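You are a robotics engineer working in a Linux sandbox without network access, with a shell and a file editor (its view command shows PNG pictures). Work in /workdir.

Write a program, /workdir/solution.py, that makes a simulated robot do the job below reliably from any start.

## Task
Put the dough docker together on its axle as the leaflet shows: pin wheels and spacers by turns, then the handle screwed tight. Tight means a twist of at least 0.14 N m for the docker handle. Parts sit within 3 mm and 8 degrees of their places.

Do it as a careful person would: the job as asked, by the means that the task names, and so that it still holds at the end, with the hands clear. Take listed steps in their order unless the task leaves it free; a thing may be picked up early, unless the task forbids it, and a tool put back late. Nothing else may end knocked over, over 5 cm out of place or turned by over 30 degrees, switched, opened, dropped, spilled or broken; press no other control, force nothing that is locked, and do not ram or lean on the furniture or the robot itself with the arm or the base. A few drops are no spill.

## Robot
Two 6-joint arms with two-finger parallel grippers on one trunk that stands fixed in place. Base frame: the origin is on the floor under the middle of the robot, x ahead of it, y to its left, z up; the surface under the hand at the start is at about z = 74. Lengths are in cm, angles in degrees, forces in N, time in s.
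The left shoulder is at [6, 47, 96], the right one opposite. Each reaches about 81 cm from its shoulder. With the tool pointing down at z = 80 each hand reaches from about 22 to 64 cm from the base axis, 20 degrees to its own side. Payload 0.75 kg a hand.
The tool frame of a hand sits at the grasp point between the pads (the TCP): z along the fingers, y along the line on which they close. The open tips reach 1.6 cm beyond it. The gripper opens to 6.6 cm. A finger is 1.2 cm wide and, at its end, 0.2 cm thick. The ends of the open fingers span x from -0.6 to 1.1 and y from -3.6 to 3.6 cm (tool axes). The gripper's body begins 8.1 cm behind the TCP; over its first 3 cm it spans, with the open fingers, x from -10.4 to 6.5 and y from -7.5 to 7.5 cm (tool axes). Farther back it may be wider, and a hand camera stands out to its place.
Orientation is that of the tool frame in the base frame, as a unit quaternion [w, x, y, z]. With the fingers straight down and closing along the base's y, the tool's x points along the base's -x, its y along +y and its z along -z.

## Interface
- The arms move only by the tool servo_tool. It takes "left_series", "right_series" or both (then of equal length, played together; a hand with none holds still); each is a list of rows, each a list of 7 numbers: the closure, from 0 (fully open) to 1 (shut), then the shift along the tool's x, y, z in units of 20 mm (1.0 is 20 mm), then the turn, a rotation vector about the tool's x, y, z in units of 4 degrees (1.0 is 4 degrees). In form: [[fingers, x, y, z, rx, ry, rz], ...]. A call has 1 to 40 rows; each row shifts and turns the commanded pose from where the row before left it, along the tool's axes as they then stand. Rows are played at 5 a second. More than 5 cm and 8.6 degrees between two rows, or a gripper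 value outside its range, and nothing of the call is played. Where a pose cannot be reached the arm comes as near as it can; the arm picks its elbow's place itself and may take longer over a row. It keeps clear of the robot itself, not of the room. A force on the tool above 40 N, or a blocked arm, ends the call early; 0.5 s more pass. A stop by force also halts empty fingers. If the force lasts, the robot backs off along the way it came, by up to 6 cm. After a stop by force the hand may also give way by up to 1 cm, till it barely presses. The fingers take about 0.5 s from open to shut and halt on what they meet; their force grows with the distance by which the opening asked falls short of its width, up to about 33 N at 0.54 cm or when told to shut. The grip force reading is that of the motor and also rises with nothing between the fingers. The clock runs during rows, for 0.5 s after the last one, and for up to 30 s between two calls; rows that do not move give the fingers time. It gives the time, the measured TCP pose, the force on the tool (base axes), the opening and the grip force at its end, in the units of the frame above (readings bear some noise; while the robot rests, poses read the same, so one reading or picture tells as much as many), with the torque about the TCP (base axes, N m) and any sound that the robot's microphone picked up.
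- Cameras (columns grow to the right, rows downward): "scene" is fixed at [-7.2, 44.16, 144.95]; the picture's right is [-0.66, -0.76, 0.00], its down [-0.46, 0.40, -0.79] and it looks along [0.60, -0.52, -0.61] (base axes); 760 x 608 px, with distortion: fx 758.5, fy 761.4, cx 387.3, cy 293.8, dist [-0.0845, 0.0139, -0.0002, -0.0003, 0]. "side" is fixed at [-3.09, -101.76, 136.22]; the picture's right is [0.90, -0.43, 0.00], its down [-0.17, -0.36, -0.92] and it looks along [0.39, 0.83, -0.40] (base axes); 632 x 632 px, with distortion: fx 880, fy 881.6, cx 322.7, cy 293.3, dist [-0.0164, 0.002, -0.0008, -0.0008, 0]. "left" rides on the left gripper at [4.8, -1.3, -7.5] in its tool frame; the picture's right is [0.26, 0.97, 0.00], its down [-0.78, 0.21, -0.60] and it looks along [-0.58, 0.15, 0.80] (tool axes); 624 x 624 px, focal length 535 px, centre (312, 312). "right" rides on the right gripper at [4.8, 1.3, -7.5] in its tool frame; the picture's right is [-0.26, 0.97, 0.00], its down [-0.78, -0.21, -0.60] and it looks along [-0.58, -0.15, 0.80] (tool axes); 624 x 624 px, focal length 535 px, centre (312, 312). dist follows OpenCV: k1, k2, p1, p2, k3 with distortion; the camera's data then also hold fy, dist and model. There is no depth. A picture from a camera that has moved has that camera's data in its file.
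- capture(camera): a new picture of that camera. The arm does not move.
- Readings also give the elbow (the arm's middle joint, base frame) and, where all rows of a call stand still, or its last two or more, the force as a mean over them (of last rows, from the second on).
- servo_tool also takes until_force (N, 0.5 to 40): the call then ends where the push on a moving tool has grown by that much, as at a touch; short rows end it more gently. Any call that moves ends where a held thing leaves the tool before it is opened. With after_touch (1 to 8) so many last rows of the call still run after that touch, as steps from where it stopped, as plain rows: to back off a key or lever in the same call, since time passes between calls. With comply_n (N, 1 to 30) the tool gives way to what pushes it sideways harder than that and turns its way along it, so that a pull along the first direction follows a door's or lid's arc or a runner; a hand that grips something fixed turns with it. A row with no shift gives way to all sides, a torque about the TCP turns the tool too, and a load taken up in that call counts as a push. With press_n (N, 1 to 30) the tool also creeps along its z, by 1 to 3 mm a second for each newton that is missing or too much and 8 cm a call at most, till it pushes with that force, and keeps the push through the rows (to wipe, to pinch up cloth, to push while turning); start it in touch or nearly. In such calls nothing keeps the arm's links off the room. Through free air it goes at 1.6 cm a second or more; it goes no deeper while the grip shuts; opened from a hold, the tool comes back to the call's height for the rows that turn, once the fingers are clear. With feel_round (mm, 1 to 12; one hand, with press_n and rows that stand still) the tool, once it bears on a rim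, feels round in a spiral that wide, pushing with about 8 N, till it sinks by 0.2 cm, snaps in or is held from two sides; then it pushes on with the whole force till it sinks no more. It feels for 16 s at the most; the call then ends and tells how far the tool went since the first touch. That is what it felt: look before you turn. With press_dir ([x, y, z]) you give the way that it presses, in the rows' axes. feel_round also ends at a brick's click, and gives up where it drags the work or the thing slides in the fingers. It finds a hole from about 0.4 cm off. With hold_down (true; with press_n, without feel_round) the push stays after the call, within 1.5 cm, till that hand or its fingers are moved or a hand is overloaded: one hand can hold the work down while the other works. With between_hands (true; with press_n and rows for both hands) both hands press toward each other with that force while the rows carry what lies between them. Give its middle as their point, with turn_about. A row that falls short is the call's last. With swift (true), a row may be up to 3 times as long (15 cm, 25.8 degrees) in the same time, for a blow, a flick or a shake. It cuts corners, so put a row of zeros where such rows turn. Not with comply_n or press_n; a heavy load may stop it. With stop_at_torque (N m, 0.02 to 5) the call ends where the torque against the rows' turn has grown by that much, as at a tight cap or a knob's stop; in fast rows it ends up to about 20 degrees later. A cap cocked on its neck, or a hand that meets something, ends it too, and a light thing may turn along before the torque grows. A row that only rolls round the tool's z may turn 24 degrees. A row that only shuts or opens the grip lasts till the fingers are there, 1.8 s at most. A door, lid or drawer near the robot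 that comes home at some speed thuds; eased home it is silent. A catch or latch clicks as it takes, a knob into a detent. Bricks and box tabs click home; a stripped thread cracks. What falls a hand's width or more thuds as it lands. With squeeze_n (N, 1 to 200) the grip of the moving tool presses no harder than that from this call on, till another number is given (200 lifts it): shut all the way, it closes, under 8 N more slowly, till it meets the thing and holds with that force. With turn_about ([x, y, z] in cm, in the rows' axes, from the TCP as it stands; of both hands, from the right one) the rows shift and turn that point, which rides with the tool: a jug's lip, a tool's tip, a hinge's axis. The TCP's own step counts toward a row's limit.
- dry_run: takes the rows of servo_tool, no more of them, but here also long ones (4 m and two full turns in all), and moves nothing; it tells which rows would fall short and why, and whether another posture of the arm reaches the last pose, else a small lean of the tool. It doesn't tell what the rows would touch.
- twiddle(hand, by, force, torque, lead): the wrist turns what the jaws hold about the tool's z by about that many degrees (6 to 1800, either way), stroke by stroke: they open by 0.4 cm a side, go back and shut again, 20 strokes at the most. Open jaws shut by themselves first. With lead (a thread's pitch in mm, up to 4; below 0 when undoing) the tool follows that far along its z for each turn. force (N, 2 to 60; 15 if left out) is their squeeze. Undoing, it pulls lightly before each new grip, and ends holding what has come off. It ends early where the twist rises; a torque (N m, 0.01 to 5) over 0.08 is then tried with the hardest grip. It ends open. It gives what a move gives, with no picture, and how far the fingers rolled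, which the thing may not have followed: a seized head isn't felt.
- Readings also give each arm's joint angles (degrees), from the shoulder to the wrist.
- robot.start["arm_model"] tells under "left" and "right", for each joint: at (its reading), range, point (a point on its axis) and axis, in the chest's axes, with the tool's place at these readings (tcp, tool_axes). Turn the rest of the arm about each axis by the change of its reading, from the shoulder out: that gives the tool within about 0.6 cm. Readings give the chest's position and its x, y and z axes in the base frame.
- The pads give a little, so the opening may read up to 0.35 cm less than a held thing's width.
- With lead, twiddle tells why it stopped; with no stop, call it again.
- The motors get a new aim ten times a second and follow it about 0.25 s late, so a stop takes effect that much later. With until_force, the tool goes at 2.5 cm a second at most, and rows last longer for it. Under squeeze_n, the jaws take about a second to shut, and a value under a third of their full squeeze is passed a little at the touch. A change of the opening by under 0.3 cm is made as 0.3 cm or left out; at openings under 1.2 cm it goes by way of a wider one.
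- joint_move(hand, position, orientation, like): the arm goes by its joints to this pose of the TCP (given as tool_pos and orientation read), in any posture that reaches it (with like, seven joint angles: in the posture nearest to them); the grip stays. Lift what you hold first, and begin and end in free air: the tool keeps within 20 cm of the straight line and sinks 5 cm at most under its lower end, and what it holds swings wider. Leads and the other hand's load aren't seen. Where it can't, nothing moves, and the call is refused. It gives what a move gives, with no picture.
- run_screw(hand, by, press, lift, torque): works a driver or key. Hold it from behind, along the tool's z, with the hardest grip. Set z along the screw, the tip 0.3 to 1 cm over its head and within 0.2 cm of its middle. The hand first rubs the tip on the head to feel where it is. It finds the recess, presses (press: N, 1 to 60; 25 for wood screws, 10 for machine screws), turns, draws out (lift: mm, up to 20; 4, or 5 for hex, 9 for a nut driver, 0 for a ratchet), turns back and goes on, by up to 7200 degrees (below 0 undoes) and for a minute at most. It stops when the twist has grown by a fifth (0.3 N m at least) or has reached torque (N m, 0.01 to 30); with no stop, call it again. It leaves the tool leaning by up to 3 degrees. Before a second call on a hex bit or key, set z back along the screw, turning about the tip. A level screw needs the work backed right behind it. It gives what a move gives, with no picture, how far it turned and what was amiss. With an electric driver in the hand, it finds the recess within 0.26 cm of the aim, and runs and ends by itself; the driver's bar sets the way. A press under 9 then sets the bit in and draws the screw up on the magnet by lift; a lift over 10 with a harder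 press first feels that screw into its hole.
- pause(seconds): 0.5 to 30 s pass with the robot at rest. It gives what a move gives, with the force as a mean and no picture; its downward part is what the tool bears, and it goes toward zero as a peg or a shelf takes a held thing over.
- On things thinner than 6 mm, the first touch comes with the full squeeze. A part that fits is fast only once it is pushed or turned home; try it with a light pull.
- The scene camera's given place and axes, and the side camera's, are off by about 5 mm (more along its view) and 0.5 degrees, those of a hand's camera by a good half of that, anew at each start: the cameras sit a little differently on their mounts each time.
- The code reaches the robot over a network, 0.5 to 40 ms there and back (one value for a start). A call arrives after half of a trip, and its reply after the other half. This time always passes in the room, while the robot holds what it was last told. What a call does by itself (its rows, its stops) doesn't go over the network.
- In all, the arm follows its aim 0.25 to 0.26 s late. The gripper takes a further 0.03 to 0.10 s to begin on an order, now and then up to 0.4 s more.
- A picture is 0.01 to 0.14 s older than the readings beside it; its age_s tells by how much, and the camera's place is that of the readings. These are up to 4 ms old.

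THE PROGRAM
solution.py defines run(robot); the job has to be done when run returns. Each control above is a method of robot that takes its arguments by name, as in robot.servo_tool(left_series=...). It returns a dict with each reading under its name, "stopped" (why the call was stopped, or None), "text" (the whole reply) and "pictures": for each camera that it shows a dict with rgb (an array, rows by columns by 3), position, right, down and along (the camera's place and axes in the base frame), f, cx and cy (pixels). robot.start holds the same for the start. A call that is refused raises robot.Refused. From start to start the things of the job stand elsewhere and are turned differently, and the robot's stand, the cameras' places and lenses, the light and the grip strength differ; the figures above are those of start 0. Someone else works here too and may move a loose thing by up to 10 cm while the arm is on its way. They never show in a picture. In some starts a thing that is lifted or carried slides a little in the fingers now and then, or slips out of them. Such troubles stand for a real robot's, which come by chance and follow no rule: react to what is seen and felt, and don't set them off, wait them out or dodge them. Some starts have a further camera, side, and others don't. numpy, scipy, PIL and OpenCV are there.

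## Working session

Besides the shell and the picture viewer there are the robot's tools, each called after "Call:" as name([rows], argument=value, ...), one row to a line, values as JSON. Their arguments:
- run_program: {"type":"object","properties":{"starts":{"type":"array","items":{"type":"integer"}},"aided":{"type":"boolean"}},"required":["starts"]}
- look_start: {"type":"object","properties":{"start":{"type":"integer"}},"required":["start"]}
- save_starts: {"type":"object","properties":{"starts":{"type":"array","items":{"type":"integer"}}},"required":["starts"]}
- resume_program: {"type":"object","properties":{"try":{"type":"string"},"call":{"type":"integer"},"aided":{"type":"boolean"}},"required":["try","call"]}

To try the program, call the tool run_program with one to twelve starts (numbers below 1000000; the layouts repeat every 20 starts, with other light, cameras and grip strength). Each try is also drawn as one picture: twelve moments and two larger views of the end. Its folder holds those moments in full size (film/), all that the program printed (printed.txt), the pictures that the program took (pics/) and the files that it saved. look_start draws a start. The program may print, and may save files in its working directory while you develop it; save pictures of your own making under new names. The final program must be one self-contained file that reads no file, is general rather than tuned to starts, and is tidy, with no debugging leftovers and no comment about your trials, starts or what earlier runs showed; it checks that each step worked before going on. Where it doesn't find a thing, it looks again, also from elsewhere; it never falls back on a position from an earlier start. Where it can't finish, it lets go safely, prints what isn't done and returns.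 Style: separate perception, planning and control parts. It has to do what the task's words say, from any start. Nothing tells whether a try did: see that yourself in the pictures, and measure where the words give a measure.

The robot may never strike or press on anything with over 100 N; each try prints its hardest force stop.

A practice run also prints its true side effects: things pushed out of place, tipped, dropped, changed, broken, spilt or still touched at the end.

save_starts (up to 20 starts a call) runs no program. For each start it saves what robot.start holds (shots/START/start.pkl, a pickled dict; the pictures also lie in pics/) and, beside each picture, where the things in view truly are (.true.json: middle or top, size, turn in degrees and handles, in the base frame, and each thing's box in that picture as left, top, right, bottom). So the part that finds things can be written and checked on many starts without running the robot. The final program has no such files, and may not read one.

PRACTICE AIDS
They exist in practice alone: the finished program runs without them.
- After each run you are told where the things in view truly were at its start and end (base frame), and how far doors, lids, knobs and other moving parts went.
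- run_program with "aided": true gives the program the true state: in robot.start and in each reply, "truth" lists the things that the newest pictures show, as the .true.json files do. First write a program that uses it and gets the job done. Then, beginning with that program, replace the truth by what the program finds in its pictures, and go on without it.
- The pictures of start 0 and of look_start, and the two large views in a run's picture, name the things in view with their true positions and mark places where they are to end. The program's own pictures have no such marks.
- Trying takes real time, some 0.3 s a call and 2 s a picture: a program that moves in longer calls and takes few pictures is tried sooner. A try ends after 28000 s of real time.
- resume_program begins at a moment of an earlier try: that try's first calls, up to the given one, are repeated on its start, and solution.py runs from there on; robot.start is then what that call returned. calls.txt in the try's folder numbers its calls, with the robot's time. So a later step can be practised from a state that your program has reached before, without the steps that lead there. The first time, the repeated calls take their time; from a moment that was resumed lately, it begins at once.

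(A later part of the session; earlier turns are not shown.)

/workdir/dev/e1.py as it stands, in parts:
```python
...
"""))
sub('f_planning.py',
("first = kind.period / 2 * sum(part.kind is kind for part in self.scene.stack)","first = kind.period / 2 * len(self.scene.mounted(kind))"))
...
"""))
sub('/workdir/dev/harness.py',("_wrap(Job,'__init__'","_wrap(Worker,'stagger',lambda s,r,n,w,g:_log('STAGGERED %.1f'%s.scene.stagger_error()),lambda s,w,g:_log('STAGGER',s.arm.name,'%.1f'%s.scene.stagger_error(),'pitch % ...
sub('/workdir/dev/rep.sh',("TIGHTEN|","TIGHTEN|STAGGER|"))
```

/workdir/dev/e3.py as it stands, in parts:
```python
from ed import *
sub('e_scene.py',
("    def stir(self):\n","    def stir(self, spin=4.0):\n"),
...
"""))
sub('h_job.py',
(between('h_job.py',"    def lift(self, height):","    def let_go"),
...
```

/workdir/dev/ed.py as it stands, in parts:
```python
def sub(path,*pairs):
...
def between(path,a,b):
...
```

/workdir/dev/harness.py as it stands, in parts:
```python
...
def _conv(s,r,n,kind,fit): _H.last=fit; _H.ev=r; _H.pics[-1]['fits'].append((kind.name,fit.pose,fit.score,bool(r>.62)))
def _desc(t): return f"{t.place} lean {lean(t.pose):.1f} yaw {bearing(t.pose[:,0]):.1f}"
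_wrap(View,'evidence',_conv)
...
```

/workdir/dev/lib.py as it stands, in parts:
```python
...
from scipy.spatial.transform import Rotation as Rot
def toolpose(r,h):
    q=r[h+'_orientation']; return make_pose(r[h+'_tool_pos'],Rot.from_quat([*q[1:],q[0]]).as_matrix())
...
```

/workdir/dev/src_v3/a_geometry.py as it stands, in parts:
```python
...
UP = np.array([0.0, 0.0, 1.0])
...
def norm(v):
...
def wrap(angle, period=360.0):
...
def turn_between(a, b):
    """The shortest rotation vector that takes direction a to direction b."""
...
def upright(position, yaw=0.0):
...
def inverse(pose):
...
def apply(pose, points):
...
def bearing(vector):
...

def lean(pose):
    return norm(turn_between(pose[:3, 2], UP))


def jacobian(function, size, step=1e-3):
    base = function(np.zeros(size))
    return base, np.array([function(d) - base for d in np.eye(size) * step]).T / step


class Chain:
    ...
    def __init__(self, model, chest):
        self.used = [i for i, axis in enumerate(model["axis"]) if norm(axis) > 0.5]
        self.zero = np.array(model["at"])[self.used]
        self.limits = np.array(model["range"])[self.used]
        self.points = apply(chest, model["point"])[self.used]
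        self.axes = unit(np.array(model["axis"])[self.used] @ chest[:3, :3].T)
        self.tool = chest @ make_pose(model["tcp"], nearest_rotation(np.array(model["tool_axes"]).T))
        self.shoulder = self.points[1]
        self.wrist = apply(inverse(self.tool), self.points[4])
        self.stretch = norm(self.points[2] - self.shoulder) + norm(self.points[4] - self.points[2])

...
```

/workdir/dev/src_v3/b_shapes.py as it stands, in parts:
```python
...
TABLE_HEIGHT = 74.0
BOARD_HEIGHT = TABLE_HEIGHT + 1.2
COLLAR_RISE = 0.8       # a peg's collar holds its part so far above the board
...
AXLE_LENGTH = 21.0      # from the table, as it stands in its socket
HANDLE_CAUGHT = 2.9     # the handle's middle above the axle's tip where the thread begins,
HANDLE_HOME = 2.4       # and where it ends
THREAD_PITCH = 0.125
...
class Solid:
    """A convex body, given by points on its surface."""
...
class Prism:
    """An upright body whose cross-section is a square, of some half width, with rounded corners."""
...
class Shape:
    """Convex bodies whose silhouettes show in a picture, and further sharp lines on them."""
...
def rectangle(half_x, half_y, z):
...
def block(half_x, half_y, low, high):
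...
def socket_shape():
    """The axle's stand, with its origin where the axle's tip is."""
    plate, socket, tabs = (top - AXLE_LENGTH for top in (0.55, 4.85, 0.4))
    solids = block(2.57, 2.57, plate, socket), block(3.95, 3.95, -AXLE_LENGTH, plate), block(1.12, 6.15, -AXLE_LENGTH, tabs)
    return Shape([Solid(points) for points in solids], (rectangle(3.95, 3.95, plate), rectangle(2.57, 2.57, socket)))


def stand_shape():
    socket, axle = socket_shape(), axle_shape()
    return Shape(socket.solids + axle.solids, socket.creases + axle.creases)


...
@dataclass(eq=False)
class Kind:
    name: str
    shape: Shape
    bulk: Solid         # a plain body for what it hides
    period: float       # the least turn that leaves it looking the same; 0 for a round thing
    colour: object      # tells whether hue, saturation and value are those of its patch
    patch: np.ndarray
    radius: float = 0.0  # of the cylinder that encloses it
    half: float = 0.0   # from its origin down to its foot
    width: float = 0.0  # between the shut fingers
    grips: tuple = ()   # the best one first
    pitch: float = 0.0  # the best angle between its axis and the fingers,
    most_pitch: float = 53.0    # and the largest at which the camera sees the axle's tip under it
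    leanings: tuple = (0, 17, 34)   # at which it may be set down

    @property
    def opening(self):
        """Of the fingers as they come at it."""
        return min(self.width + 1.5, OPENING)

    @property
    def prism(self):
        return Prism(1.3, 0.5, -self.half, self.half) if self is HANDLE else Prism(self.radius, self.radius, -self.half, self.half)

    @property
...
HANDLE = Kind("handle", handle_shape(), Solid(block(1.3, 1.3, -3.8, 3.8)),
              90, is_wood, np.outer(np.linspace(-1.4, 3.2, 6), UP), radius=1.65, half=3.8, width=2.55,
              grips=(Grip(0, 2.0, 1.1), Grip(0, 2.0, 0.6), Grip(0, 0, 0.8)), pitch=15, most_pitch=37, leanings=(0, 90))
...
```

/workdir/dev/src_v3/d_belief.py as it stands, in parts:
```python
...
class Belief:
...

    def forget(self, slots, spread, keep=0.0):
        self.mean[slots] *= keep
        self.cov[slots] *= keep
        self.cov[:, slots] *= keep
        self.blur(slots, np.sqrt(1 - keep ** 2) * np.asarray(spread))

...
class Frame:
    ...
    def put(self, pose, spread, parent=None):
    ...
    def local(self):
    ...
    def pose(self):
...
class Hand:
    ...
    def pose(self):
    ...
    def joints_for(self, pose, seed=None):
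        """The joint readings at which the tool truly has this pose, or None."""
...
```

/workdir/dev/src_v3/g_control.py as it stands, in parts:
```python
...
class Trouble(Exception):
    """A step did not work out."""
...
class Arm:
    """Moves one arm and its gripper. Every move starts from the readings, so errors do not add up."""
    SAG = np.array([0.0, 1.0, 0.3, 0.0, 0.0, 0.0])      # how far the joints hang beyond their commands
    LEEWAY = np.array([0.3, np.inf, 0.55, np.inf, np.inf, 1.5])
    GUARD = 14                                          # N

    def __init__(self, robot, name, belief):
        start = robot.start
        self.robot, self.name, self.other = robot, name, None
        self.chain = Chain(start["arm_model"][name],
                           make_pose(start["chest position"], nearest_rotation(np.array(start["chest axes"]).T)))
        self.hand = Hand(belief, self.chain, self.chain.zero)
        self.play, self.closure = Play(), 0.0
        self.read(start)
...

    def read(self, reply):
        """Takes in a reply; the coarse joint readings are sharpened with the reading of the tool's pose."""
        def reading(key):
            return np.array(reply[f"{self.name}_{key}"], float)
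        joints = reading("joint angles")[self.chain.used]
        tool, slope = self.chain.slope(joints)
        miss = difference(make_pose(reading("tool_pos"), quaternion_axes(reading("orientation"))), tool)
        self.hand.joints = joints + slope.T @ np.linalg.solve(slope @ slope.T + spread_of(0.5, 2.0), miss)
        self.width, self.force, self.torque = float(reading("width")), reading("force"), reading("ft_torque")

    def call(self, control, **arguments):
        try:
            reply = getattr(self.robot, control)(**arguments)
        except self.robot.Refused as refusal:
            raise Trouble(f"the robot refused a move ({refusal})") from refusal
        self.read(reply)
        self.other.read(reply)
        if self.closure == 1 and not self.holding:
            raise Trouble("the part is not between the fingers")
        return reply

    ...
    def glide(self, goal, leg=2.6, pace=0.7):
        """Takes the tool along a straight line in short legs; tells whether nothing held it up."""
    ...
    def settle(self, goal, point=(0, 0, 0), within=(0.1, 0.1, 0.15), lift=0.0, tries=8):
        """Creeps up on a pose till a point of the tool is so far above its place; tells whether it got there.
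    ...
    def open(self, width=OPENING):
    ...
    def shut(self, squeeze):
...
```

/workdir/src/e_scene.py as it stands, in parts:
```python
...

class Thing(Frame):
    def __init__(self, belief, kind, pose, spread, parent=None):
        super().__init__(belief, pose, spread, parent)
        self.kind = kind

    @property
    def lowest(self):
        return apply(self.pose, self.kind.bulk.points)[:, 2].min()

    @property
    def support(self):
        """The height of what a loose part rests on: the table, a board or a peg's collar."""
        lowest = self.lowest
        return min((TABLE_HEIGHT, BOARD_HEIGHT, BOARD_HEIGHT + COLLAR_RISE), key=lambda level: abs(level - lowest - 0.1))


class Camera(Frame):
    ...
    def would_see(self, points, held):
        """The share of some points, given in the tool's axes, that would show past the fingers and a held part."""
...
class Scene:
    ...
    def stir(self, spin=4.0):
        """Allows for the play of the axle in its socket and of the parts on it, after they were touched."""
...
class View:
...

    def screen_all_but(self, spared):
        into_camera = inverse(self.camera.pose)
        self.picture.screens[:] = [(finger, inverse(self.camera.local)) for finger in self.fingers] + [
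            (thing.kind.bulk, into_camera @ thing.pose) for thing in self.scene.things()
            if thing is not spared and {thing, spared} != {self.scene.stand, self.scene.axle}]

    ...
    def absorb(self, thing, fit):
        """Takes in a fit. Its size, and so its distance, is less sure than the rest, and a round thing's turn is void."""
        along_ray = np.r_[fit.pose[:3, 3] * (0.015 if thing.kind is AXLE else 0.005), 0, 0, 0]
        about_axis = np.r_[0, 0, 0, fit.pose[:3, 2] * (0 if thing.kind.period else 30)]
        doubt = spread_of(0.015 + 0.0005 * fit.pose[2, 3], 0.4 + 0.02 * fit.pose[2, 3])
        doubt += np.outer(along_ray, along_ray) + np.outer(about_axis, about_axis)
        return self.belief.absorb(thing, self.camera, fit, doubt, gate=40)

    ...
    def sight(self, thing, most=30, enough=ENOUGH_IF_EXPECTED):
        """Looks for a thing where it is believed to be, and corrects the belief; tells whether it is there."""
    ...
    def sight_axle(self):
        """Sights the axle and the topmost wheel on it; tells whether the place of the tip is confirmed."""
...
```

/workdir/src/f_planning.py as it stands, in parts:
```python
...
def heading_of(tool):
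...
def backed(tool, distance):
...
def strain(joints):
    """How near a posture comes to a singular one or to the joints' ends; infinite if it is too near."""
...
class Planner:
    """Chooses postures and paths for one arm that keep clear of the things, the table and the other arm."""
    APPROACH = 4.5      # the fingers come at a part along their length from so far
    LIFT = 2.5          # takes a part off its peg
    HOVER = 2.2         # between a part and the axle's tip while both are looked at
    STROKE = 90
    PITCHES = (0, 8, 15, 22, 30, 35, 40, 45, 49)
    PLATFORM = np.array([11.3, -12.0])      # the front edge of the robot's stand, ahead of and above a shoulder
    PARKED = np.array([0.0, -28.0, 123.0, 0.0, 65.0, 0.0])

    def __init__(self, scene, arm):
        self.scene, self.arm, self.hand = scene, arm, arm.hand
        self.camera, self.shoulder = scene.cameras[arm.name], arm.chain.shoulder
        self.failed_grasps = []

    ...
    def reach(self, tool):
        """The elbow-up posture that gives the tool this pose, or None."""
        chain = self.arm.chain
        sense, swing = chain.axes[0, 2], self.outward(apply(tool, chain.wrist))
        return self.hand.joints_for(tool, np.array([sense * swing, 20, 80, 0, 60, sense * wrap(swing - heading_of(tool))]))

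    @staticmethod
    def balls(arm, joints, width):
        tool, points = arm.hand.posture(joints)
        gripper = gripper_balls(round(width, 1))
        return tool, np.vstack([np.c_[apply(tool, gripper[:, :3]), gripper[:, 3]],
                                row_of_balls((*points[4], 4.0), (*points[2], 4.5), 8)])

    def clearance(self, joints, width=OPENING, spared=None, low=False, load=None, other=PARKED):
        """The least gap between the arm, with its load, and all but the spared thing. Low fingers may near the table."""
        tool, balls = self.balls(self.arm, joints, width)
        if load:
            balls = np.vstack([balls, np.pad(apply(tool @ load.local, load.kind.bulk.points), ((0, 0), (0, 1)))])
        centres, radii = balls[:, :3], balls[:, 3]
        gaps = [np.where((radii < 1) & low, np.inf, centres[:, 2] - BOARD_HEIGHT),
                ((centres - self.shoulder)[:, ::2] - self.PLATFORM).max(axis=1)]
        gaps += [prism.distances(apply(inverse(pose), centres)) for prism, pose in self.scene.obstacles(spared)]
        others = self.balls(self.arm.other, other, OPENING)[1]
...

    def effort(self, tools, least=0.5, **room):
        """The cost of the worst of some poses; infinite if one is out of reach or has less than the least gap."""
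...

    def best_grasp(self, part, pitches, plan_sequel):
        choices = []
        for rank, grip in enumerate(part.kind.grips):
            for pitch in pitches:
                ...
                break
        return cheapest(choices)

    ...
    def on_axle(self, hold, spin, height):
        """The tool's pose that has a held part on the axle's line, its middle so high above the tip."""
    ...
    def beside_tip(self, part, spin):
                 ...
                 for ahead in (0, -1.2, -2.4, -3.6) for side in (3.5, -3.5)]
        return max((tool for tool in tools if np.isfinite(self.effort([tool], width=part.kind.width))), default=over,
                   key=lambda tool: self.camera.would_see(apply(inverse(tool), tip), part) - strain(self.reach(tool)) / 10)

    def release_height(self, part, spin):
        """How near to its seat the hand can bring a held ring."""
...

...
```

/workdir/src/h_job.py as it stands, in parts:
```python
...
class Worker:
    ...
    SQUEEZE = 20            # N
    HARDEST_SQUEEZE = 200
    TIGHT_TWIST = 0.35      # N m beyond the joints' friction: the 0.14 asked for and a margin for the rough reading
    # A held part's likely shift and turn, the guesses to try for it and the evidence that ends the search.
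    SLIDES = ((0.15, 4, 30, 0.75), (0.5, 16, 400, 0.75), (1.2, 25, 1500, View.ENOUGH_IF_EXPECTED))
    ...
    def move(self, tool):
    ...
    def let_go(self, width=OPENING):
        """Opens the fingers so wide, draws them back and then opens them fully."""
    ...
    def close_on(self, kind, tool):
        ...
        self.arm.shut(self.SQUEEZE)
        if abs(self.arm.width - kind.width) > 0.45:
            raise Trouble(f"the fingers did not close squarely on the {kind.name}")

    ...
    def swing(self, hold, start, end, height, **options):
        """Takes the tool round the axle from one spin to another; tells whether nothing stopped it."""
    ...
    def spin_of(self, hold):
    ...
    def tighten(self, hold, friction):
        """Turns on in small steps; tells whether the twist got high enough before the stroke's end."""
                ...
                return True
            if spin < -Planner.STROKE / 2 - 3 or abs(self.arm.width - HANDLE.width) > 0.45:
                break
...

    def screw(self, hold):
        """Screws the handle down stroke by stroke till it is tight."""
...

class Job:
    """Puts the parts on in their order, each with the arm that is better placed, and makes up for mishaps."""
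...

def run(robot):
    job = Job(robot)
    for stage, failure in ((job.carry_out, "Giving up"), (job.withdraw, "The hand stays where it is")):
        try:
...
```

```bash
cd /workdir && for r in runs/020*; do echo ${r##*_} $(grep -E "see .* (handle|axle) fixed" $r/log.txt | grep -v stand | tail -5 | sed -E 's/.*see [a-z]+ ([a-z]+) fixed ([0-9.]+).* ([0-9.]+) *\] lean ([0-9.]+).*/\1:\3(\2,\4)/'); done; tail -12 runs/020_start207/log.txt | cut -c1-160
```

```text
start200 axle:95.(0.86,0.1) axle:95.(0.71,0.1) handle:97.88(0.97,0.4) handle:97.88(1.01,0.4) handle:97.38(1.06,0.4)
start201 axle:94.96(0.82,0.1) axle:94.96(0.77,0.1) handle:97.82(1.01,0.2) handle:97.82(1.00,0.1) handle:97.35(0.94,0.1)
start202 axle:94.96(0.84,0.0) axle:94.96(0.76,0.0) handle:97.87(1.01,0.2) handle:97.86(1.05,0.1) handle:97.35(1.01,0.1)
start203 axle:95.03(0.86,0.1) axle:95.03(0.77,0.1) handle:98.(0.94,0.1) handle:98.02(0.97,0.0) handle:97.55(0.94,0.1)
start204 axle:94.93(0.82,0.1) axle:94.93(0.77,0.1) handle:97.85(0.93,0.2) handle:97.84(0.89,0.2) handle:97.33(0.88,0.1)
start205 axle:94.94(0.76,0.1) axle:94.94(0.81,0.0) handle:97.8(0.89,0.1) handle:97.82(0.89,0.1) handle:97.37(0.91,0.0)
start206 axle:94.93(0.64,0.0) axle:94.93(0.71,0.0) handle:97.78(0.91,0.2) handle:97.77(0.93,0.1) handle:97.3(0.90,0.1)
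start207 axle:94.95(0.72,0.0) axle:94.95(0.78,0.0) handle:97.83(0.91,0.2) handle:97.84(1.03,0.2) handle:97.33(0.99,0.0)
start208 axle:94.95(0.71,0.0) axle:94.95(0.82,0.0) handle:97.85(0.98,0.0) handle:97.86(0.99,0.0) handle:97.36(0.96,0.1)
start209 axle:94.94(0.82,0.0) axle:94.94(0.82,0.0) handle:97.85(0.99,0.3) handle:97.86(1.00,0.3) handle:97.35(0.96,0.1)
start210 axle:94.94(0.75,0.1) axle:94.94(0.74,0.0) handle:97.84(1.03,0.2) handle:97.83(1.02,0.1) handle:97.34(0.99,0.1)
start211 axle:94.95(0.74,0.1) axle:94.95(0.70,0.1) handle:97.89(1.00,0.1) handle:97.9(1.02,0.1) handle:97.34(0.99,0.2)
426   stroke True 45.5 -44.3 T [-0.34  0.    0.08] F [3.2 3.5 3.5] 2.51
429    settle 1 True [ 0.06  0.   -0.12 -0.37 -0.17 -0.59]
430    shut 2.51
431   !! ['stopped in row 4 (right hand): the torque grew by the amount asked; the commanded pose is now the measured one']
432   stroke False 45.7 23.2 T [ 0.02  0.02 -0.04] F [-0.9 -0.1  0.1] 2.51
442 TIGHTEN True friction 0.06 [0.19, 0.17, 0.22, 0.25, 0.25, 0.29, 0.31, 0.32, 0.41, 0.86] 0.4
445    glide True [ 0.09  0.03  0.01  0.02  0.01 -0.29] F [-2.9 -2.9 -1.9] w 6.58
446    see right handle fixed 0.99 sh 1.00 ev 1.14 [35.76 -5.43 97.33] lean 0.0 yaw 58.0 
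446    see right pin wheel fixed 0.63 sh 0.47 ev 0.75 [35.73 -5.46 92.64] lean 0.1 yaw -3.8 
446    path right [[31, -13, 107], [34, -47, 104]] [  0. -28. 123.   0.  65.   0.]
447 PRINT The dough docker is put together and its handle is tight.
447 END robot time 715.5 real 1423 cpu 82 pics 82
```

```bash
cd /workdir/dev && cat > e4.py <<'EOF'
from ed import *
sub('a_geometry.py',
("""def lean(pose):
    return norm(turn_between(pose[:3, 2], UP))


""",""),
("""        self.limits = np.array(model["range"])[self.used]
""",""),
("""def jacobian(function, size, step=1e-3):
""",'''def jacobian(function, size, step=1e-3):
    """A function's value and slope at zero."""
'''))
sub('b_shapes.py',
(between('b_shapes.py',"    solids = block(2.57","def stand_shape"),
'''    solids = [Solid(block(2.57, 2.57, plate, socket)),
              Solid(block(3.95, 3.95, -AXLE_LENGTH, plate)),
              Solid(block(1.12, 6.15, -AXLE_LENGTH, tabs))]
    return Shape(solids, (rectangle(3.95, 3.95, plate), rectangle(2.57, 2.57, socket)))


'''),
(between('b_shapes.py',"class Kind:","    @property\n    def opening"),
'''class Kind:
    """What a sort of thing looks like, and how it is handled."""
    name: str
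    shape: Shape
    bulk: Solid                     # a plain body for what it hides
    period: float                   # the least turn that leaves it looking the same; 0 for a round thing
    colour: object                  # tells whether hue, saturation and value are its own
    patch: np.ndarray               # points at which it shows that colour
    radius: float = 0.0             # of the cylinder that encloses it
    half: float = 0.0               # from its origin down to its foot
    width: float = 0.0              # between the shut fingers
    grips: tuple = ()               # the best one first
    pitch: float = 0.0              # the best angle between its axis and the fingers,
    most_pitch: float = 53.0        # and the largest at which the camera sees the axle's tip under it
    leanings: tuple = (0, 17, 34)   # at which it may be set down

'''),
("""        return Prism(1.3, 0.5, -self.half, self.half) if self is HANDLE else Prism(self.radius, self.radius, -self.half, self.half)
""","""        section = (1.3, 0.5) if self is HANDLE else (self.radius, self.radius)
        return Prism(*section, -self.half, self.half)
"""))
sub('d_belief.py',
("""    def forget(self, slots, spread, keep=0.0):
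""",'''    def forget(self, slots, spread, keep=0.0):
        """Lets some corrections fade to a share of what they were, and their uncertainty grow toward a spread."""
'''))
sub('e_scene.py',
("""class Thing(Frame):
""",'''class Thing(Frame):
    """A part, the axle or its stand."""

'''),
("""        lowest = self.lowest
        return min((TABLE_HEIGHT, BOARD_HEIGHT, BOARD_HEIGHT + COLLAR_RISE), key=lambda level: abs(level - lowest - 0.1))
""","""        levels = np.array([TABLE_HEIGHT, BOARD_HEIGHT, BOARD_HEIGHT + COLLAR_RISE])
        return levels[np.abs(levels - self.lowest - 0.1).argmin()]
"""),
("Takes in a fit. Its size, and so its distance, is less sure than the rest, and a round thing's turn is void.","Takes in a fit. Its distance is less sure than the rest, and a round thing's turn means nothing."),
("""    def screen_all_but(self, spared):
""",'''    def screen_all_but(self, spared):
        """Lets the fingers and all known things but one hide what lies behind them."""
'''))
sub('f_planning.py',
("""        return self.hand.joints_for(tool, np.array([sense * swing, 20, 80, 0, 60, sense * wrap(swing - heading_of(tool))]))
""","""        roll = wrap(swing - heading_of(tool))
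        return self.hand.joints_for(tool, np.array([sense * swing, 20, 80, 0, 60, sense * roll]))
"""),
("The least gap between the arm, with its load, and all but the spared thing. Low fingers may near the table.","The least gap from the arm and its load to all but the spared thing; if low, the tips may near the table."),
("""    def balls(arm, joints, width):
""",'''    def balls(arm, joints, width):
        """The tool's pose, and balls that fill an arm's gripper and forearm."""
'''),
("""    def best_grasp(self, part, pitches, plan_sequel):
""",'''    def best_grasp(self, part, pitches, plan_sequel):
        """The grasp that costs least together with what is to follow it."""
'''),
(between('f_planning.py',"        return max((tool for tool in tools if","    def release_height"),
'''        free = [tool for tool in tools if np.isfinite(self.effort([tool], width=part.kind.width))]

        def merit(tool):
            return self.camera.would_see(apply(inverse(tool), tip), part) - strain(self.reach(tool)) / 10
        return max(free, key=merit, default=over)

'''),
("    STROKE = 90\n","    STROKE = 90         # of the wrist as it screws the square handle\n"))
sub('g_control.py',
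("""    def call(self, control, **arguments):
""",'''    def call(self, control, **arguments):
        """Uses one of the robot's controls, and raises Trouble if the shut fingers are then empty."""
'''),
("""    SAG = np.array([0.0, 1.0, 0.3, 0.0, 0.0, 0.0])      # how far the joints hang beyond their commands
    LEEWAY = np.array([0.3, np.inf, 0.55, np.inf, np.inf, 1.5])
    GUARD = 14                                          # N
""","""    SAG = np.array([0.0, 1.0, 0.3, 0.0, 0.0, 0.0])                  # how far the joints hang beyond their commands
    LEEWAY = np.array([0.3, np.inf, 0.55, np.inf, np.inf, 1.5])     # errors that other joints may make up for
    GUARD = 14                                                      # N at which a move near things is given up
"""),
("""    def read(self, reply):
""","""    def grips_squarely(self, kind):
        return abs(self.width - kind.width) < 0.45

    def read(self, reply):
"""))
sub('h_job.py',
("        if abs(self.arm.width - kind.width) > 0.45:\n","        if not self.arm.grips_squarely(kind):\n"),
("- 3 or abs(self.arm.width - HANDLE.width) > 0.45:","- 3 or not self.arm.grips_squarely(HANDLE):"),
(between('h_job.py',"    def screw(self, hold):","class Job:"),
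'''    def wind(self, hold, start, height):
        """Turns the handle down stroke by stroke, from a spin and a height; tells whether it got tight."""
        stroke, friction = Planner.STROKE, []
        for _ in range(self.MOST_STROKES):
            self.arm.settle(self.planner.on_axle(hold, start, height), within=0.25, tries=2)
            self.arm.shut(self.HARDEST_SQUEEZE)
            if not self.arm.grips_squarely(HANDLE):
                break
            height = max(height - THREAD_PITCH * (start + stroke / 2) / 360, HANDLE_HOME)
            free = self.swing(hold, start, -stroke / 2, height - 0.15, stop_at_torque=0.1)
            usual = np.median(friction) if friction else 0.1
            if free and (len(friction) < 3 or self.arm.torque[2] < usual + 0.1):
                friction.append(self.arm.torque[2])
            elif self.tighten(hold, usual):
                return True
            end = self.spin_of(hold)
            start = end + stroke
            self.arm.open(2 * HANDLE.radius + 2.2)
            self.swing(hold, end, start, height)
        return False

    def screw(self, hold):
        """Screws the handle tight and makes sure that it has gone down the whole thread."""
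        handle = self.scene.stack[-1]
        height = np.clip(handle.local[2, 3], HANDLE_HOME, HANDLE_CAUGHT)
        start = wrap(bearing(handle.local[:, 0]) - heading_of(inverse(hold)), Planner.STROKE)
        self.move(backed(self.planner.on_axle(hold, start, height), Planner.APPROACH))
        self.view().sight(handle)
        self.arm.glide(self.planner.on_axle(hold, start, height))
        if not self.wind(hold, start, height):
            raise Trouble("the handle did not get tight")
        spin = self.spin_of(hold) + heading_of(inverse(hold))
        self.let_go()
        self.scene.stir()
        midway = (HANDLE_CAUGHT + HANDLE_HOME) / 2
        handle.put(upright(UP * midway, spin), [0.1, 0.1, 0.3, 1.0, 1.0, 5.0], self.scene.axle)
        view = self.view()
        view.sight_axle()
        if not view.sight(handle, 90) or handle.local[2, 3] > midway:
            raise Trouble("the handle feels tight but does not show at the thread's end")


'''),
("""    HARDEST_SQUEEZE = 200
""","""    HARDEST_SQUEEZE = 200
    MOST_STROKES = 26
"""),
("""def run(robot):
""",'''def run(robot):
    """Does the job and takes the hands away; prints what, if anything, is not done."""
'''))
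sub('/workdir/dev/harness.py',("def _desc(t)","def lean(pose): return norm(turn_between(pose[:3,2],UP))\ndef _desc(t)"))
sub('/workdir/dev/lib.py',("def toolpose","def lean(pose): return norm(turn_between(pose[:3,2],UP))\ndef toolpose"))
EOF
python3 e4.py; cd ..; awk 'length>120 {print FILENAME": "FNR": "length": "$0}' src/*.py; sh dev/mk.sh; cd dev; export OMP_NUM_THREADS=1 OPENBLAS_NUM_THREADS=1; python3 p6.py "range(1)"
```

```text
0 ['1.0@40/0.8@30', '1.0@40/0.7@30', '1.1@40/0.7@30', '1.1@40/0.7@30']
```

Call:
run_program(starts=[232,233,234,235,236,237,238,239,240,241,242,243])

```text
start 232: the program ran to its end; ended at 710 s after 445 calls; force stops 0; side effects: none; picture: runs/022_start232/film.png
truly, at the start (base frame, cm): pin wheel middle [30.7, -1.7, 76.7], turned -108.0 degrees; spacer middle [31.4, -41.6, 76.5], turned 14.0 degrees; pin wheel middle [39.1, -4.4, 76.7], turned -97.0 degrees; spacer middle [33.2, -49.4, 76.5], turned 14.0 degrees; pin wheel middle [47.4, -7.0, 76.7], turned -86.0 degrees; spacer middle [38.6, -39.8, 76.5], turned 14.0 degrees; pin wheel middle [37.7, 5.7, 76.7], turned -75.0 degrees; spacer middle [40.5, -47.6, 76.5], turned 14.0 degrees; pin wheel middle [46.0, 3.1, 76.7], turned -64.0 degrees; docker handle middle [47.8, -41.7, 79.8], turned -76.0 degrees; peg board middle [40.5, 0.0, 75.4], turned -108.0 degrees; docker axle middle [45.5, -25.5, 84.9], turned -90.0 degrees; peg board middle [40.1, -43.6, 75.4], turned -76.0 degrees
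truly, at the end (base frame, cm): pin wheel middle [45.5, -25.5, 92.6], turned -123.0 degrees; spacer middle [45.5, -25.5, 91.4], turned 133.0 degrees; pin wheel middle [45.5, -25.5, 90.2], turned -107.0 degrees; spacer middle [45.5, -25.5, 89.0], turned 133.0 degrees; pin wheel middle [45.5, -25.5, 87.8], turned -92.0 degrees; spacer middle [45.5, -25.5, 86.7], turned 96.0 degrees; pin wheel middle [45.5, -25.5, 83.1], turned -91.0 degrees; spacer middle [45.5, -25.5, 84.3], turned 102.0 degrees; pin wheel middle [45.5, -25.5, 85.5], turned -78.0 degrees; docker handle middle [45.5, -25.5, 97.4], turned -62.0 degrees; peg board middle [39.9, -43.6, 75.4], turned -76.0 degrees; docker axle middle [45.5, -25.5, 84.9], turned -92.0 degrees
445 The dough docker is put together and its handle is tight.

start 233: the program ran to its end; ended at 740 s after 433 calls; force stops 0; side effects: none; picture: runs/022_start233/film.png
truly, at the start (base frame, cm): pin wheel middle [28.7, 4.5, 76.7], turned -116.0 degrees; spacer middle [31.3, -38.9, 76.5], turned 11.0 degrees; pin wheel middle [36.6, 0.7, 76.7], turned -105.0 degrees; spacer middle [32.8, -46.8, 76.5], turned 11.0 degrees; pin wheel middle [44.6, -3.2, 76.7], turned -94.0 degrees; spacer middle [38.6, -37.5, 76.5], turned 11.0 degrees; pin wheel middle [36.7, 10.9, 76.7], turned -83.0 degrees; spacer middle [40.1, -45.4, 76.5], turned 11.0 degrees; pin wheel middle [44.6, 7.0, 76.7], turned -72.0 degrees; docker handle middle [47.7, -39.8, 79.8], turned -79.0 degrees; docker axle middle [35.5, -20.5, 84.9], turned -90.0 degrees; peg board middle [38.6, 4.8, 75.4], turned -116.0 degrees
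truly, at the end (base frame, cm): pin wheel middle [35.5, -20.5, 92.6], turned -151.0 degrees; spacer middle [35.5, -20.5, 86.7], turned 128.0 degrees; pin wheel middle [35.5, -20.5, 87.8], turned -123.0 degrees; spacer middle [35.5, -20.5, 91.4], turned 143.0 degrees; pin wheel middle [35.5, -20.5, 90.2], turned -108.0 degrees; spacer middle [35.5, -20.5, 84.3], turned 110.0 degrees; pin wheel middle [35.5, -20.5, 85.5], turned -108.0 degrees; spacer middle [35.5, -20.5, 89.0], turned 111.0 degrees; pin wheel middle [35.5, -20.5, 83.1], turned -63.0 degrees; docker handle middle [35.5, -20.5, 97.4], turned -48.0 degrees; peg board middle [39.7, -41.4, 75.4], turned -79.0 degrees; docker axle middle [35.5, -20.5, 84.9], turned -93.0 degrees
433 The dough docker is put together and its handle is tight.

start 234: the program ran to its end; ended at 711 s after 443 calls; force stops 0; side effects: none; picture: runs/022_start234/film.png
truly, at the start (base frame, cm): pin wheel middle [34.4, -4.2, 76.7], turned -98.0 degrees; spacer middle [39.4, -35.8, 76.5], turned -16.0 degrees; pin wheel middle [43.1, -5.4, 76.7], turned -87.0 degrees; spacer middle [37.2, -43.5, 76.5], turned -16.0 degrees; pin wheel middle [51.8, -6.7, 76.7], turned -76.0 degrees; spacer middle [46.6, -37.9, 76.5], turned -16.0 degrees; pin wheel middle [40.0, 4.3, 76.7], turned -65.0 degrees; spacer middle [44.4, -45.6, 76.5], turned -16.0 degrees; pin wheel middle [48.7, 3.1, 76.7], turned -54.0 degrees; docker handle middle [53.7, -44.1, 79.8], turned -106.0 degrees; docker axle middle [45.5, -20.5, 84.9], turned -90.0 degrees; peg board middle [43.7, -0.9, 75.4], turned -98.0 degrees; peg board middle [46.0, -41.9, 75.4], turned -106.0 degrees; docker leaflet middle [77.0, -15.7, 87.3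], turned -83.0 degrees
truly, at the end (base frame, cm): pin wheel middle [45.5, -20.5, 92.6], turned -123.0 degrees; spacer middle [45.5, -20.5, 89.0], turned -62.0 degrees; pin wheel middle [45.5, -20.5, 90.2], turned -107.0 degrees; spacer middle [45.5, -20.5, 91.4], turned -51.0 degrees; pin wheel middle [45.5, -20.5, 87.8], turned -62.0 degrees; spacer middle [45.5, -20.5, 84.3], turned -32.0 degrees; pin wheel middle [45.5, -20.5, 83.1], turned -92.0 degrees; spacer middle [45.5, -20.5, 86.7], turned -46.0 degrees; pin wheel middle [45.5, -20.5, 85.5], turned -77.0 degrees; docker handle middle [45.5, -20.5, 97.4], turned -62.0 degrees; peg board middle [45.9, -41.9, 75.4], turned -106.0 degrees; docker axle middle [45.5, -20.5, 84.9], turned -93.0 degrees
443 The dough docker is put together and its handle is tight.

start 235: the program ran to its end; ended at 724 s after 448 calls; force stops 0; side effects: none; picture: runs/022_start235/film.png
truly, at the start (base frame, cm): pin wheel middle [31.2, 3.5, 76.7], turned -82.0 degrees; spacer middle [38.3, -27.4, 76.5], turned -10.0 degrees; pin wheel middle [39.9, 4.8, 76.7], turned -71.0 degrees; spacer middle [36.9, -35.3, 76.5], turned -10.0 degrees; pin wheel middle [48.6, 6.1, 76.7], turned -60.0 degrees; spacer middle [45.7, -28.8, 76.5], turned -10.0 degrees; pin wheel middle [34.2, 13.3, 76.7], turned -49.0 degrees; spacer middle [44.3, -36.6, 76.5], turned -10.0 degrees; pin wheel middle [42.9, 14.6, 76.7], turned -38.0 degrees; docker handle middle [53.4, -34.2, 79.8], turned -100.0 degrees; docker axle middle [45.5, -15.5, 84.9], turned -90.0 degrees; peg board middle [39.2, 9.4, 75.4], turned -82.0 degrees; peg board middle [45.5, -32.8, 75.4], turned -100.0 degrees
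truly, at the end (base frame, cm): pin wheel middle [45.5, -15.5, 85.5], turned -108.0 degrees; spacer middle [45.5, -15.5, 89.0], turned -61.0 degrees; pin wheel middle [45.5, -15.5, 90.2], turned -107.0 degrees; spacer middle [45.5, -15.5, 91.4], turned -65.0 degrees; pin wheel middle [45.5, -15.5, 87.8], turned -63.0 degrees; spacer middle [45.5, -15.5, 84.3], turned -28.0 degrees; pin wheel middle [45.5, -15.5, 83.1], turned -64.0 degrees; spacer middle [45.5, -15.5, 86.7], turned -26.0 degrees; pin wheel middle [45.5, -15.5, 92.6], turned -63.0 degrees; docker handle middle [45.5, -15.5, 97.4], turned -48.0 degrees; peg board middle [45.7, -32.7, 75.4], turned -100.0 degrees; docker axle middle [45.5, -15.5, 84.9], turned -93.0 degrees
448 The dough docker is put together and its handle is tight.

start 236: the program ran to its end; ended at 760 s after 460 calls; force stops 0; side effects: none; picture: runs/022_start236/film.png
truly, at the start (base frame, cm): pin wheel middle [29.1, 16.1, 76.7], turned -112.0 degrees; spacer middle [30.3, -17.2, 76.5], turned 16.0 degrees; pin wheel middle [37.2, 12.8, 76.7], turned -101.0 degrees; spacer middle [32.6, -24.9, 76.5], turned 16.0 degrees; pin wheel middle [45.4, 9.6, 76.7], turned -90.0 degrees; spacer middle [37.5, -15.1, 76.5], turned 16.0 degrees; pin wheel middle [36.6, 23.0, 76.7], turned -79.0 degrees; spacer middle [39.8, -22.8, 76.5], turned 16.0 degrees; pin wheel middle [44.7, 19.7, 76.7], turned -68.0 degrees; docker handle middle [46.8, -16.5, 79.8], turned -74.0 degrees; docker axle middle [35.5, -0.5, 84.9], turned -90.0 degrees; peg board middle [39.2, -18.8, 75.4], turned -74.0 degrees; peg board middle [38.9, 17.1, 75.4], turned -112.0 degrees
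truly, at the end (base frame, cm): pin wheel middle [35.5, -0.5, 85.5], turned -138.0 degrees; spacer middle [35.5, -0.5, 84.3], turned 29.0 degrees; pin wheel middle [35.5, -0.5, 83.1], turned -93.0 degrees; spacer middle [35.5, -0.5, 91.4], turned 88.0 degrees; pin wheel middle [35.5, -0.5, 87.8], turned -122.0 degrees; spacer middle [35.5, -0.5, 86.7], turned 13.0 degrees; pin wheel middle [35.5, -0.5, 92.6], turned -150.0 degrees; spacer middle [35.5, -0.5, 89.0], turned -2.0 degrees; pin wheel middle [35.5, -0.5, 90.2], turned -107.0 degrees; docker handle middle [35.5, -0.5, 97.4], turned -32.0 degrees; peg board middle [38.9, -18.6, 75.4], turned -75.0 degrees; peg board middle [38.8, 16.8, 75.4], turned -111.0 degrees
460 The dough docker is put together and its handle is tight.

start 237: the program ran to its end; ended at 1098 s after 578 calls; force stops 0; side effects: none; picture: runs/022_start237/film.png
truly, at the start (base frame, cm): pin wheel middle [40.9, 4.0, 76.7], turned -75.0 degrees; spacer middle [35.0, -28.3, 76.5], turned 23.0 degrees; pin wheel middle [49.4, 6.3, 76.7], turned -64.0 degrees; spacer middle [38.1, -35.7, 76.5], turned 23.0 degrees; pin wheel middle [57.9, 8.6, 76.7], turned -53.0 degrees; spacer middle [41.9, -25.5, 76.5], turned 23.0 degrees; pin wheel middle [42.8, 14.0, 76.7], turned -42.0 degrees; spacer middle [45.0, -32.9, 76.5], turned 23.0 degrees; pin wheel middle [51.3, 16.3, 76.7], turned -31.0 degrees; docker handle middle [51.3, -25.9, 79.8], turned -67.0 degrees; docker axle middle [45.5, -10.5, 84.9], turned -90.0 degrees; peg board middle [48.2, 10.7, 75.4], turned -75.0 degrees; peg board middle [43.9, -29.0, 75.4], turned -67.0 degrees
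truly, at the end (base frame, cm): pin wheel middle [45.5, -10.5, 85.5], turned 11.0 degrees; pin wheel middle [45.5, -10.5, 83.1], turned -63.0 degrees; spacer middle [45.5, -10.5, 91.4], turned -25.0 degrees; pin wheel middle [45.5, -10.5, 90.2], turned -108.0 degrees; spacer middle [45.5, -10.5, 84.3], turned -34.0 degrees; pin wheel middle [45.5, -10.5, 87.8], turned -93.0 degrees; pin wheel middle [45.5, -10.5, 92.6], turned 57.0 degrees; docker handle middle [45.5, -10.5, 97.4], turned -47.0 degrees; peg board middle [43.8, -29.0, 75.4], turned -68.0 degrees
105 Trying again, as the part is not between the fingers.
275 Trying again, as the part is not between the fingers.
399 Trying again, as the next pin wheel is nowhere to be seen.
578 The dough docker is put together and its handle is tight.

start 238: the program ran to its end; ended at 760 s after 476 calls; force stops 0; side effects: none; picture: runs/022_start238/film.png
truly, at the start (base frame, cm): pin wheel middle [38.7, 12.5, 76.7], turned -103.0 degrees; spacer middle [32.3, -23.9, 76.5], turned 20.0 degrees; pin wheel middle [47.2, 10.6, 76.7], turned -92.0 degrees; spacer middle [35.0, -31.4, 76.5], turned 20.0 degrees; pin wheel middle [55.8, 8.7, 76.7], turned -81.0 degrees; spacer middle [39.3, -21.4, 76.5], turned 20.0 degrees; pin wheel middle [44.9, 20.5, 76.7], turned -70.0 degrees; spacer middle [42.0, -28.9, 76.5], turned 20.0 degrees; pin wheel middle [53.5, 18.6, 76.7], turned -59.0 degrees; docker handle middle [48.7, -22.2, 79.8], turned -70.0 degrees; docker axle middle [45.5, -5.5, 84.9], turned -90.0 degrees; peg board middle [41.2, -25.0, 75.4], turned -70.0 degrees; peg board middle [48.2, 15.1, 75.4], turned -103.0 degrees
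truly, at the end (base frame, cm): pin wheel middle [45.6, -5.5, 83.1], turned -123.0 degrees; spacer middle [45.5, -5.5, 89.0], turned -19.0 degrees; pin wheel middle [45.5, -5.5, 87.8], turned -64.0 degrees; spacer middle [45.5, -5.5, 91.4], turned -26.0 degrees; pin wheel middle [45.5, -5.5, 85.5], turned -109.0 degrees; spacer middle [45.5, -5.5, 84.3], turned -27.0 degrees; pin wheel middle [45.5, -5.5, 92.6], turned -151.0 degrees; spacer middle [45.5, -5.5, 86.7], turned -19.0 degrees; pin wheel middle [45.5, -5.5, 90.2], turned -138.0 degrees; docker handle middle [45.5, -5.5, 97.4], turned -48.0 degrees; peg board middle [40.9, -25.0, 75.4], turned -70.0 degrees
476 The dough docker is put together and its handle is tight.

start 239: the program ran to its end; ended at 700 s after 423 calls; force stops 0; side effects: none; picture: runs/022_start239/film.png
truly, at the start (base frame, cm): pin wheel middle [37.1, 5.1, 76.7], turned -84.0 degrees; spacer middle [31.2, -34.0, 76.5], turned 15.0 degrees; pin wheel middle [45.9, 6.1, 76.7], turned -73.0 degrees; spacer middle [33.2, -41.8, 76.5], turned 15.0 degrees; pin wheel middle [54.6, 7.1, 76.7], turned -62.0 degrees; spacer middle [38.5, -32.2, 76.5], turned 15.0 degrees; pin wheel middle [40.5, 14.8, 76.7], turned -51.0 degrees; spacer middle [40.5, -39.9, 76.5], turned 15.0 degrees; pin wheel middle [49.2, 15.8, 76.7], turned -40.0 degrees; docker handle middle [47.7, -33.9, 79.8], turned -75.0 degrees; docker axle middle [40.5, -10.5, 84.9], turned -90.0 degrees; peg board middle [45.4, 10.7, 75.4], turned -84.0 degrees; peg board middle [40.0, -35.9, 75.4], turned -75.0 degrees; docker leaflet middle [73.1, -14.3, 87.3], turned -85.0 degrees
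truly, at the end (base frame, cm): pin wheel middle [40.5, -10.5, 85.5], turned -78.0 degrees; spacer middle [40.5, -10.5, 89.0], turned 106.0 degrees; pin wheel middle [40.5, -10.5, 83.1], turned -63.0 degrees; spacer middle [40.5, -10.5, 91.4], turned 115.0 degrees; pin wheel middle [40.5, -10.5, 87.8], turned -123.0 degrees; spacer middle [40.5, -10.5, 84.3], turned 88.0 degrees; pin wheel middle [40.5, -10.5, 90.2], turned -78.0 degrees; spacer middle [40.5, -10.5, 86.7], turned 102.0 degrees; pin wheel middle [40.5, -10.5, 92.6], turned -124.0 degrees; docker handle middle [40.5, -10.5, 97.4], turned -47.0 degrees; peg board middle [39.8, -36.0, 75.4], turned -75.0 degrees; docker axle middle [40.5, -10.5, 84.9], turned -93.0 degrees
423 The dough docker is put together and its handle is tight.

start 240: the program ran to its end; ended at 754 s after 453 calls; force stops 0; side effects: none; picture: runs/022_start240/film.png
truly, at the start (base frame, cm): pin wheel middle [38.5, 14.0, 76.7], turned -96.0 degrees; spacer middle [48.1, -23.4, 76.5], turned -10.0 degrees; pin wheel middle [47.3, 13.2, 76.7], turned -85.0 degrees; spacer middle [46.6, -31.3, 76.5], turned -10.0 degrees; pin wheel middle [56.1, 12.3, 76.7], turned -74.0 degrees; spacer middle [55.4, -24.8, 76.5], turned -10.0 degrees; pin wheel middle [43.8, 22.8, 76.7], turned -63.0 degrees; spacer middle [54.0, -32.6, 76.5], turned -10.0 degrees; pin wheel middle [52.6, 21.9, 76.7], turned -52.0 degrees; docker handle middle [63.1, -30.2, 79.8], turned -100.0 degrees; docker axle middle [50.5, -5.5, 84.9], turned -90.0 degrees; peg board middle [47.8, 17.8, 75.4], turned -96.0 degrees
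truly, at the end (base frame, cm): pin wheel middle [50.5, -5.5, 83.1], turned -123.0 degrees; spacer middle [50.5, -5.5, 89.0], turned -27.0 degrees; pin wheel middle [50.5, -5.5, 87.8], turned 177.0 degrees; spacer middle [50.5, -5.5, 91.4], turned -44.0 degrees; pin wheel middle [50.5, -5.5, 85.5], turned -138.0 degrees; spacer middle [50.5, -5.5, 84.3], turned 4.0 degrees; pin wheel middle [50.5, -5.5, 92.6], turned 174.0 degrees; spacer middle [50.5, -5.5, 86.7], turned -13.0 degrees; pin wheel middle [50.5, -5.5, 90.2], turned 12.0 degrees; docker handle middle [50.5, -5.5, 97.4], turned -48.0 degrees; peg board middle [55.2, -28.8, 75.4], turned -100.0 degrees; peg board middle [47.6, 17.9, 75.4], turned -95.0 degrees
453 The dough docker is put together and its handle is tight.

start 241: the program ran to its end; ended at 764 s after 473 calls; force stops 0; side effects: none; picture: runs/022_start241/film.png
truly, at the start (base frame, cm): pin wheel middle [30.8, 4.9, 76.7], turned -87.0 degrees; spacer middle [32.5, -27.3, 76.5], turned -12.0 degrees; pin wheel middle [39.6, 5.4, 76.7], turned -76.0 degrees; spacer middle [30.9, -35.1, 76.5], turned -12.0 degrees; pin wheel middle [48.4, 5.9, 76.7], turned -65.0 degrees; spacer middle [39.9, -28.8, 76.5], turned -12.0 degrees; pin wheel middle [34.7, 14.4, 76.7], turned -54.0 degrees; spacer middle [38.3, -36.6, 76.5], turned -12.0 degrees; pin wheel middle [43.5, 14.8, 76.7], turned -43.0 degrees; docker handle middle [47.4, -34.4, 79.8], turned -102.0 degrees; docker axle middle [45.5, -15.5, 84.9], turned -90.0 degrees; peg board middle [39.3, 10.0, 75.4], turned -87.0 degrees; peg board middle [39.6, -32.8, 75.4], turned -102.0 degrees
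truly, at the end (base frame, cm): pin wheel middle [45.5, -15.5, 90.2], turned -137.0 degrees; spacer middle [45.5, -15.5, 89.0], turned 66.0 degrees; pin wheel middle [45.5, -15.5, 85.5], turned -107.0 degrees; spacer middle [45.5, -15.5, 91.4], turned -70.0 degrees; pin wheel middle [45.5, -15.5, 87.8], turned -62.0 degrees; spacer middle [45.5, -15.5, 84.3], turned 63.0 degrees; pin wheel middle [45.5, -15.5, 83.1], turned -91.0 degrees; spacer middle [45.5, -15.5, 86.7], turned 59.0 degrees; pin wheel middle [45.5, -15.5, 92.6], turned -59.0 degrees; docker handle middle [45.5, -15.5, 97.4], turned -47.0 degrees; peg board middle [39.6, -32.8, 75.4], turned -102.0 degrees; docker axle middle [45.5, -15.5, 84.9], turned -92.0 degrees
271 Trying again, as the part is not between the fingers.
473 The dough docker is put together and its handle is tight.

start 242: the program ran to its end; ended at 712 s after 439 calls; force stops 0; side effects: none; picture: runs/022_start242/film.png
truly, at the start (base frame, cm): pin wheel middle [28.8, 7.5, 76.7], turned -64.0 degrees; spacer middle [26.7, -24.9, 76.5], turned 6.0 degrees; pin wheel middle [36.7, 11.4, 76.7], turned -53.0 degrees; spacer middle [27.6, -32.9, 76.5], turned 6.0 degrees; pin wheel middle [44.6, 15.3, 76.7], turned -42.0 degrees; spacer middle [34.2, -24.2, 76.5], turned 6.0 degrees; pin wheel middle [28.7, 17.7, 76.7], turned -31.0 degrees; spacer middle [35.0, -32.1, 76.5], turned 6.0 degrees; pin wheel middle [36.6, 21.6, 76.7], turned -20.0 degrees; docker handle middle [43.1, -27.3, 79.8], turned -84.0 degrees; docker axle middle [35.5, -10.5, 84.9], turned -90.0 degrees; peg board middle [35.1, -28.1, 75.4], turned -84.0 degrees; peg board middle [34.7, 15.5, 75.4], turned -64.0 degrees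; docker leaflet middle [65.3, -13.6, 87.3], turned -101.0 degrees
truly, at the end (base frame, cm): pin wheel middle [35.5, -10.5, 85.5], turned -78.0 degrees; spacer middle [35.5, -10.5, 89.0], turned -73.0 degrees; pin wheel middle [35.5, -10.5, 87.8], turned -63.0 degrees; spacer middle [35.5, -10.5, 91.4], turned -73.0 degrees; pin wheel middle [35.5, -10.5, 90.2], turned -107.0 degrees; spacer middle [35.5, -10.5, 84.3], turned 73.0 degrees; pin wheel middle [35.5, -10.5, 83.1], turned -33.0 degrees; spacer middle [35.5, -10.5, 86.7], turned -58.0 degrees; pin wheel middle [35.5, -10.5, 92.6], turned -152.0 degrees; docker handle middle [35.5, -10.5, 97.4], turned -47.0 degrees; peg board middle [34.9, -28.2, 75.4], turned -84.0 degrees; peg board middle [34.6, 15.5, 75.4], turned -63.0 degrees; docker axle middle [35.5, -10.5, 84.9], turned -93.0 degrees
439 The dough docker is put together and its handle is tight.

start 243: the program ran to its end; ended at 805 s after 490 calls; force stops 0; side effects: none; picture: runs/022_start243/film.png
truly, at the start (base frame, cm): pin wheel middle [28.7, 16.7, 76.7], turned -111.0 degrees; spacer middle [33.5, -21.0, 76.5], turned -12.0 degrees; pin wheel middle [36.9, 13.5, 76.7], turned -100.0 degrees; spacer middle [31.9, -28.9, 76.5], turned -12.0 degrees; pin wheel middle [45.1, 10.3, 76.7], turned -89.0 degrees; spacer middle [40.9, -22.5, 76.5], turned -12.0 degrees; pin wheel middle [36.2, 23.7, 76.7], turned -78.0 degrees; spacer middle [39.2, -30.4, 76.5], turned -12.0 degrees; pin wheel middle [44.4, 20.5, 76.7], turned -67.0 degrees; docker handle middle [48.4, -28.2, 79.8], turned -102.0 degrees; docker axle middle [40.5, -5.5, 84.9], turned -90.0 degrees; peg board middle [38.6, 17.8, 75.4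], turned -111.0 degrees; peg board middle [40.5, -26.6, 75.4], turned -102.0 degrees; docker leaflet middle [71.5, -1.4, 87.3], turned -75.0 degrees
truly, at the end (base frame, cm): pin wheel middle [40.5, -5.5, 85.5], turned -137.0 degrees; spacer middle [40.5, -5.5, 86.7], turned -14.0 degrees; pin wheel middle [40.5, -5.5, 83.1], turned -122.0 degrees; spacer middle [40.5, -5.5, 91.4], turned 63.0 degrees; pin wheel middle [40.5, -5.5, 87.8], turned -91.0 degrees; spacer middle [40.5, -5.5, 84.3], turned 31.0 degrees; pin wheel middle [40.5, -5.5, 92.6], turned -62.0 degrees; spacer middle [40.5, -5.5, 89.0], turned 66.0 degrees; pin wheel middle [40.5, -5.5, 90.2], turned -137.0 degrees; docker handle middle [40.5, -5.5, 97.4], turned -47.0 degrees; peg board middle [40.5, -26.6, 75.4], turned -102.0 degrees; peg board middle [38.6, 17.8, 75.4], turned -111.0 degrees
97 Trying again, as the part is not between the fingers.
327 Trying again, as the part is not between the fingers.
490 The dough docker is put together and its handle is tight.
```

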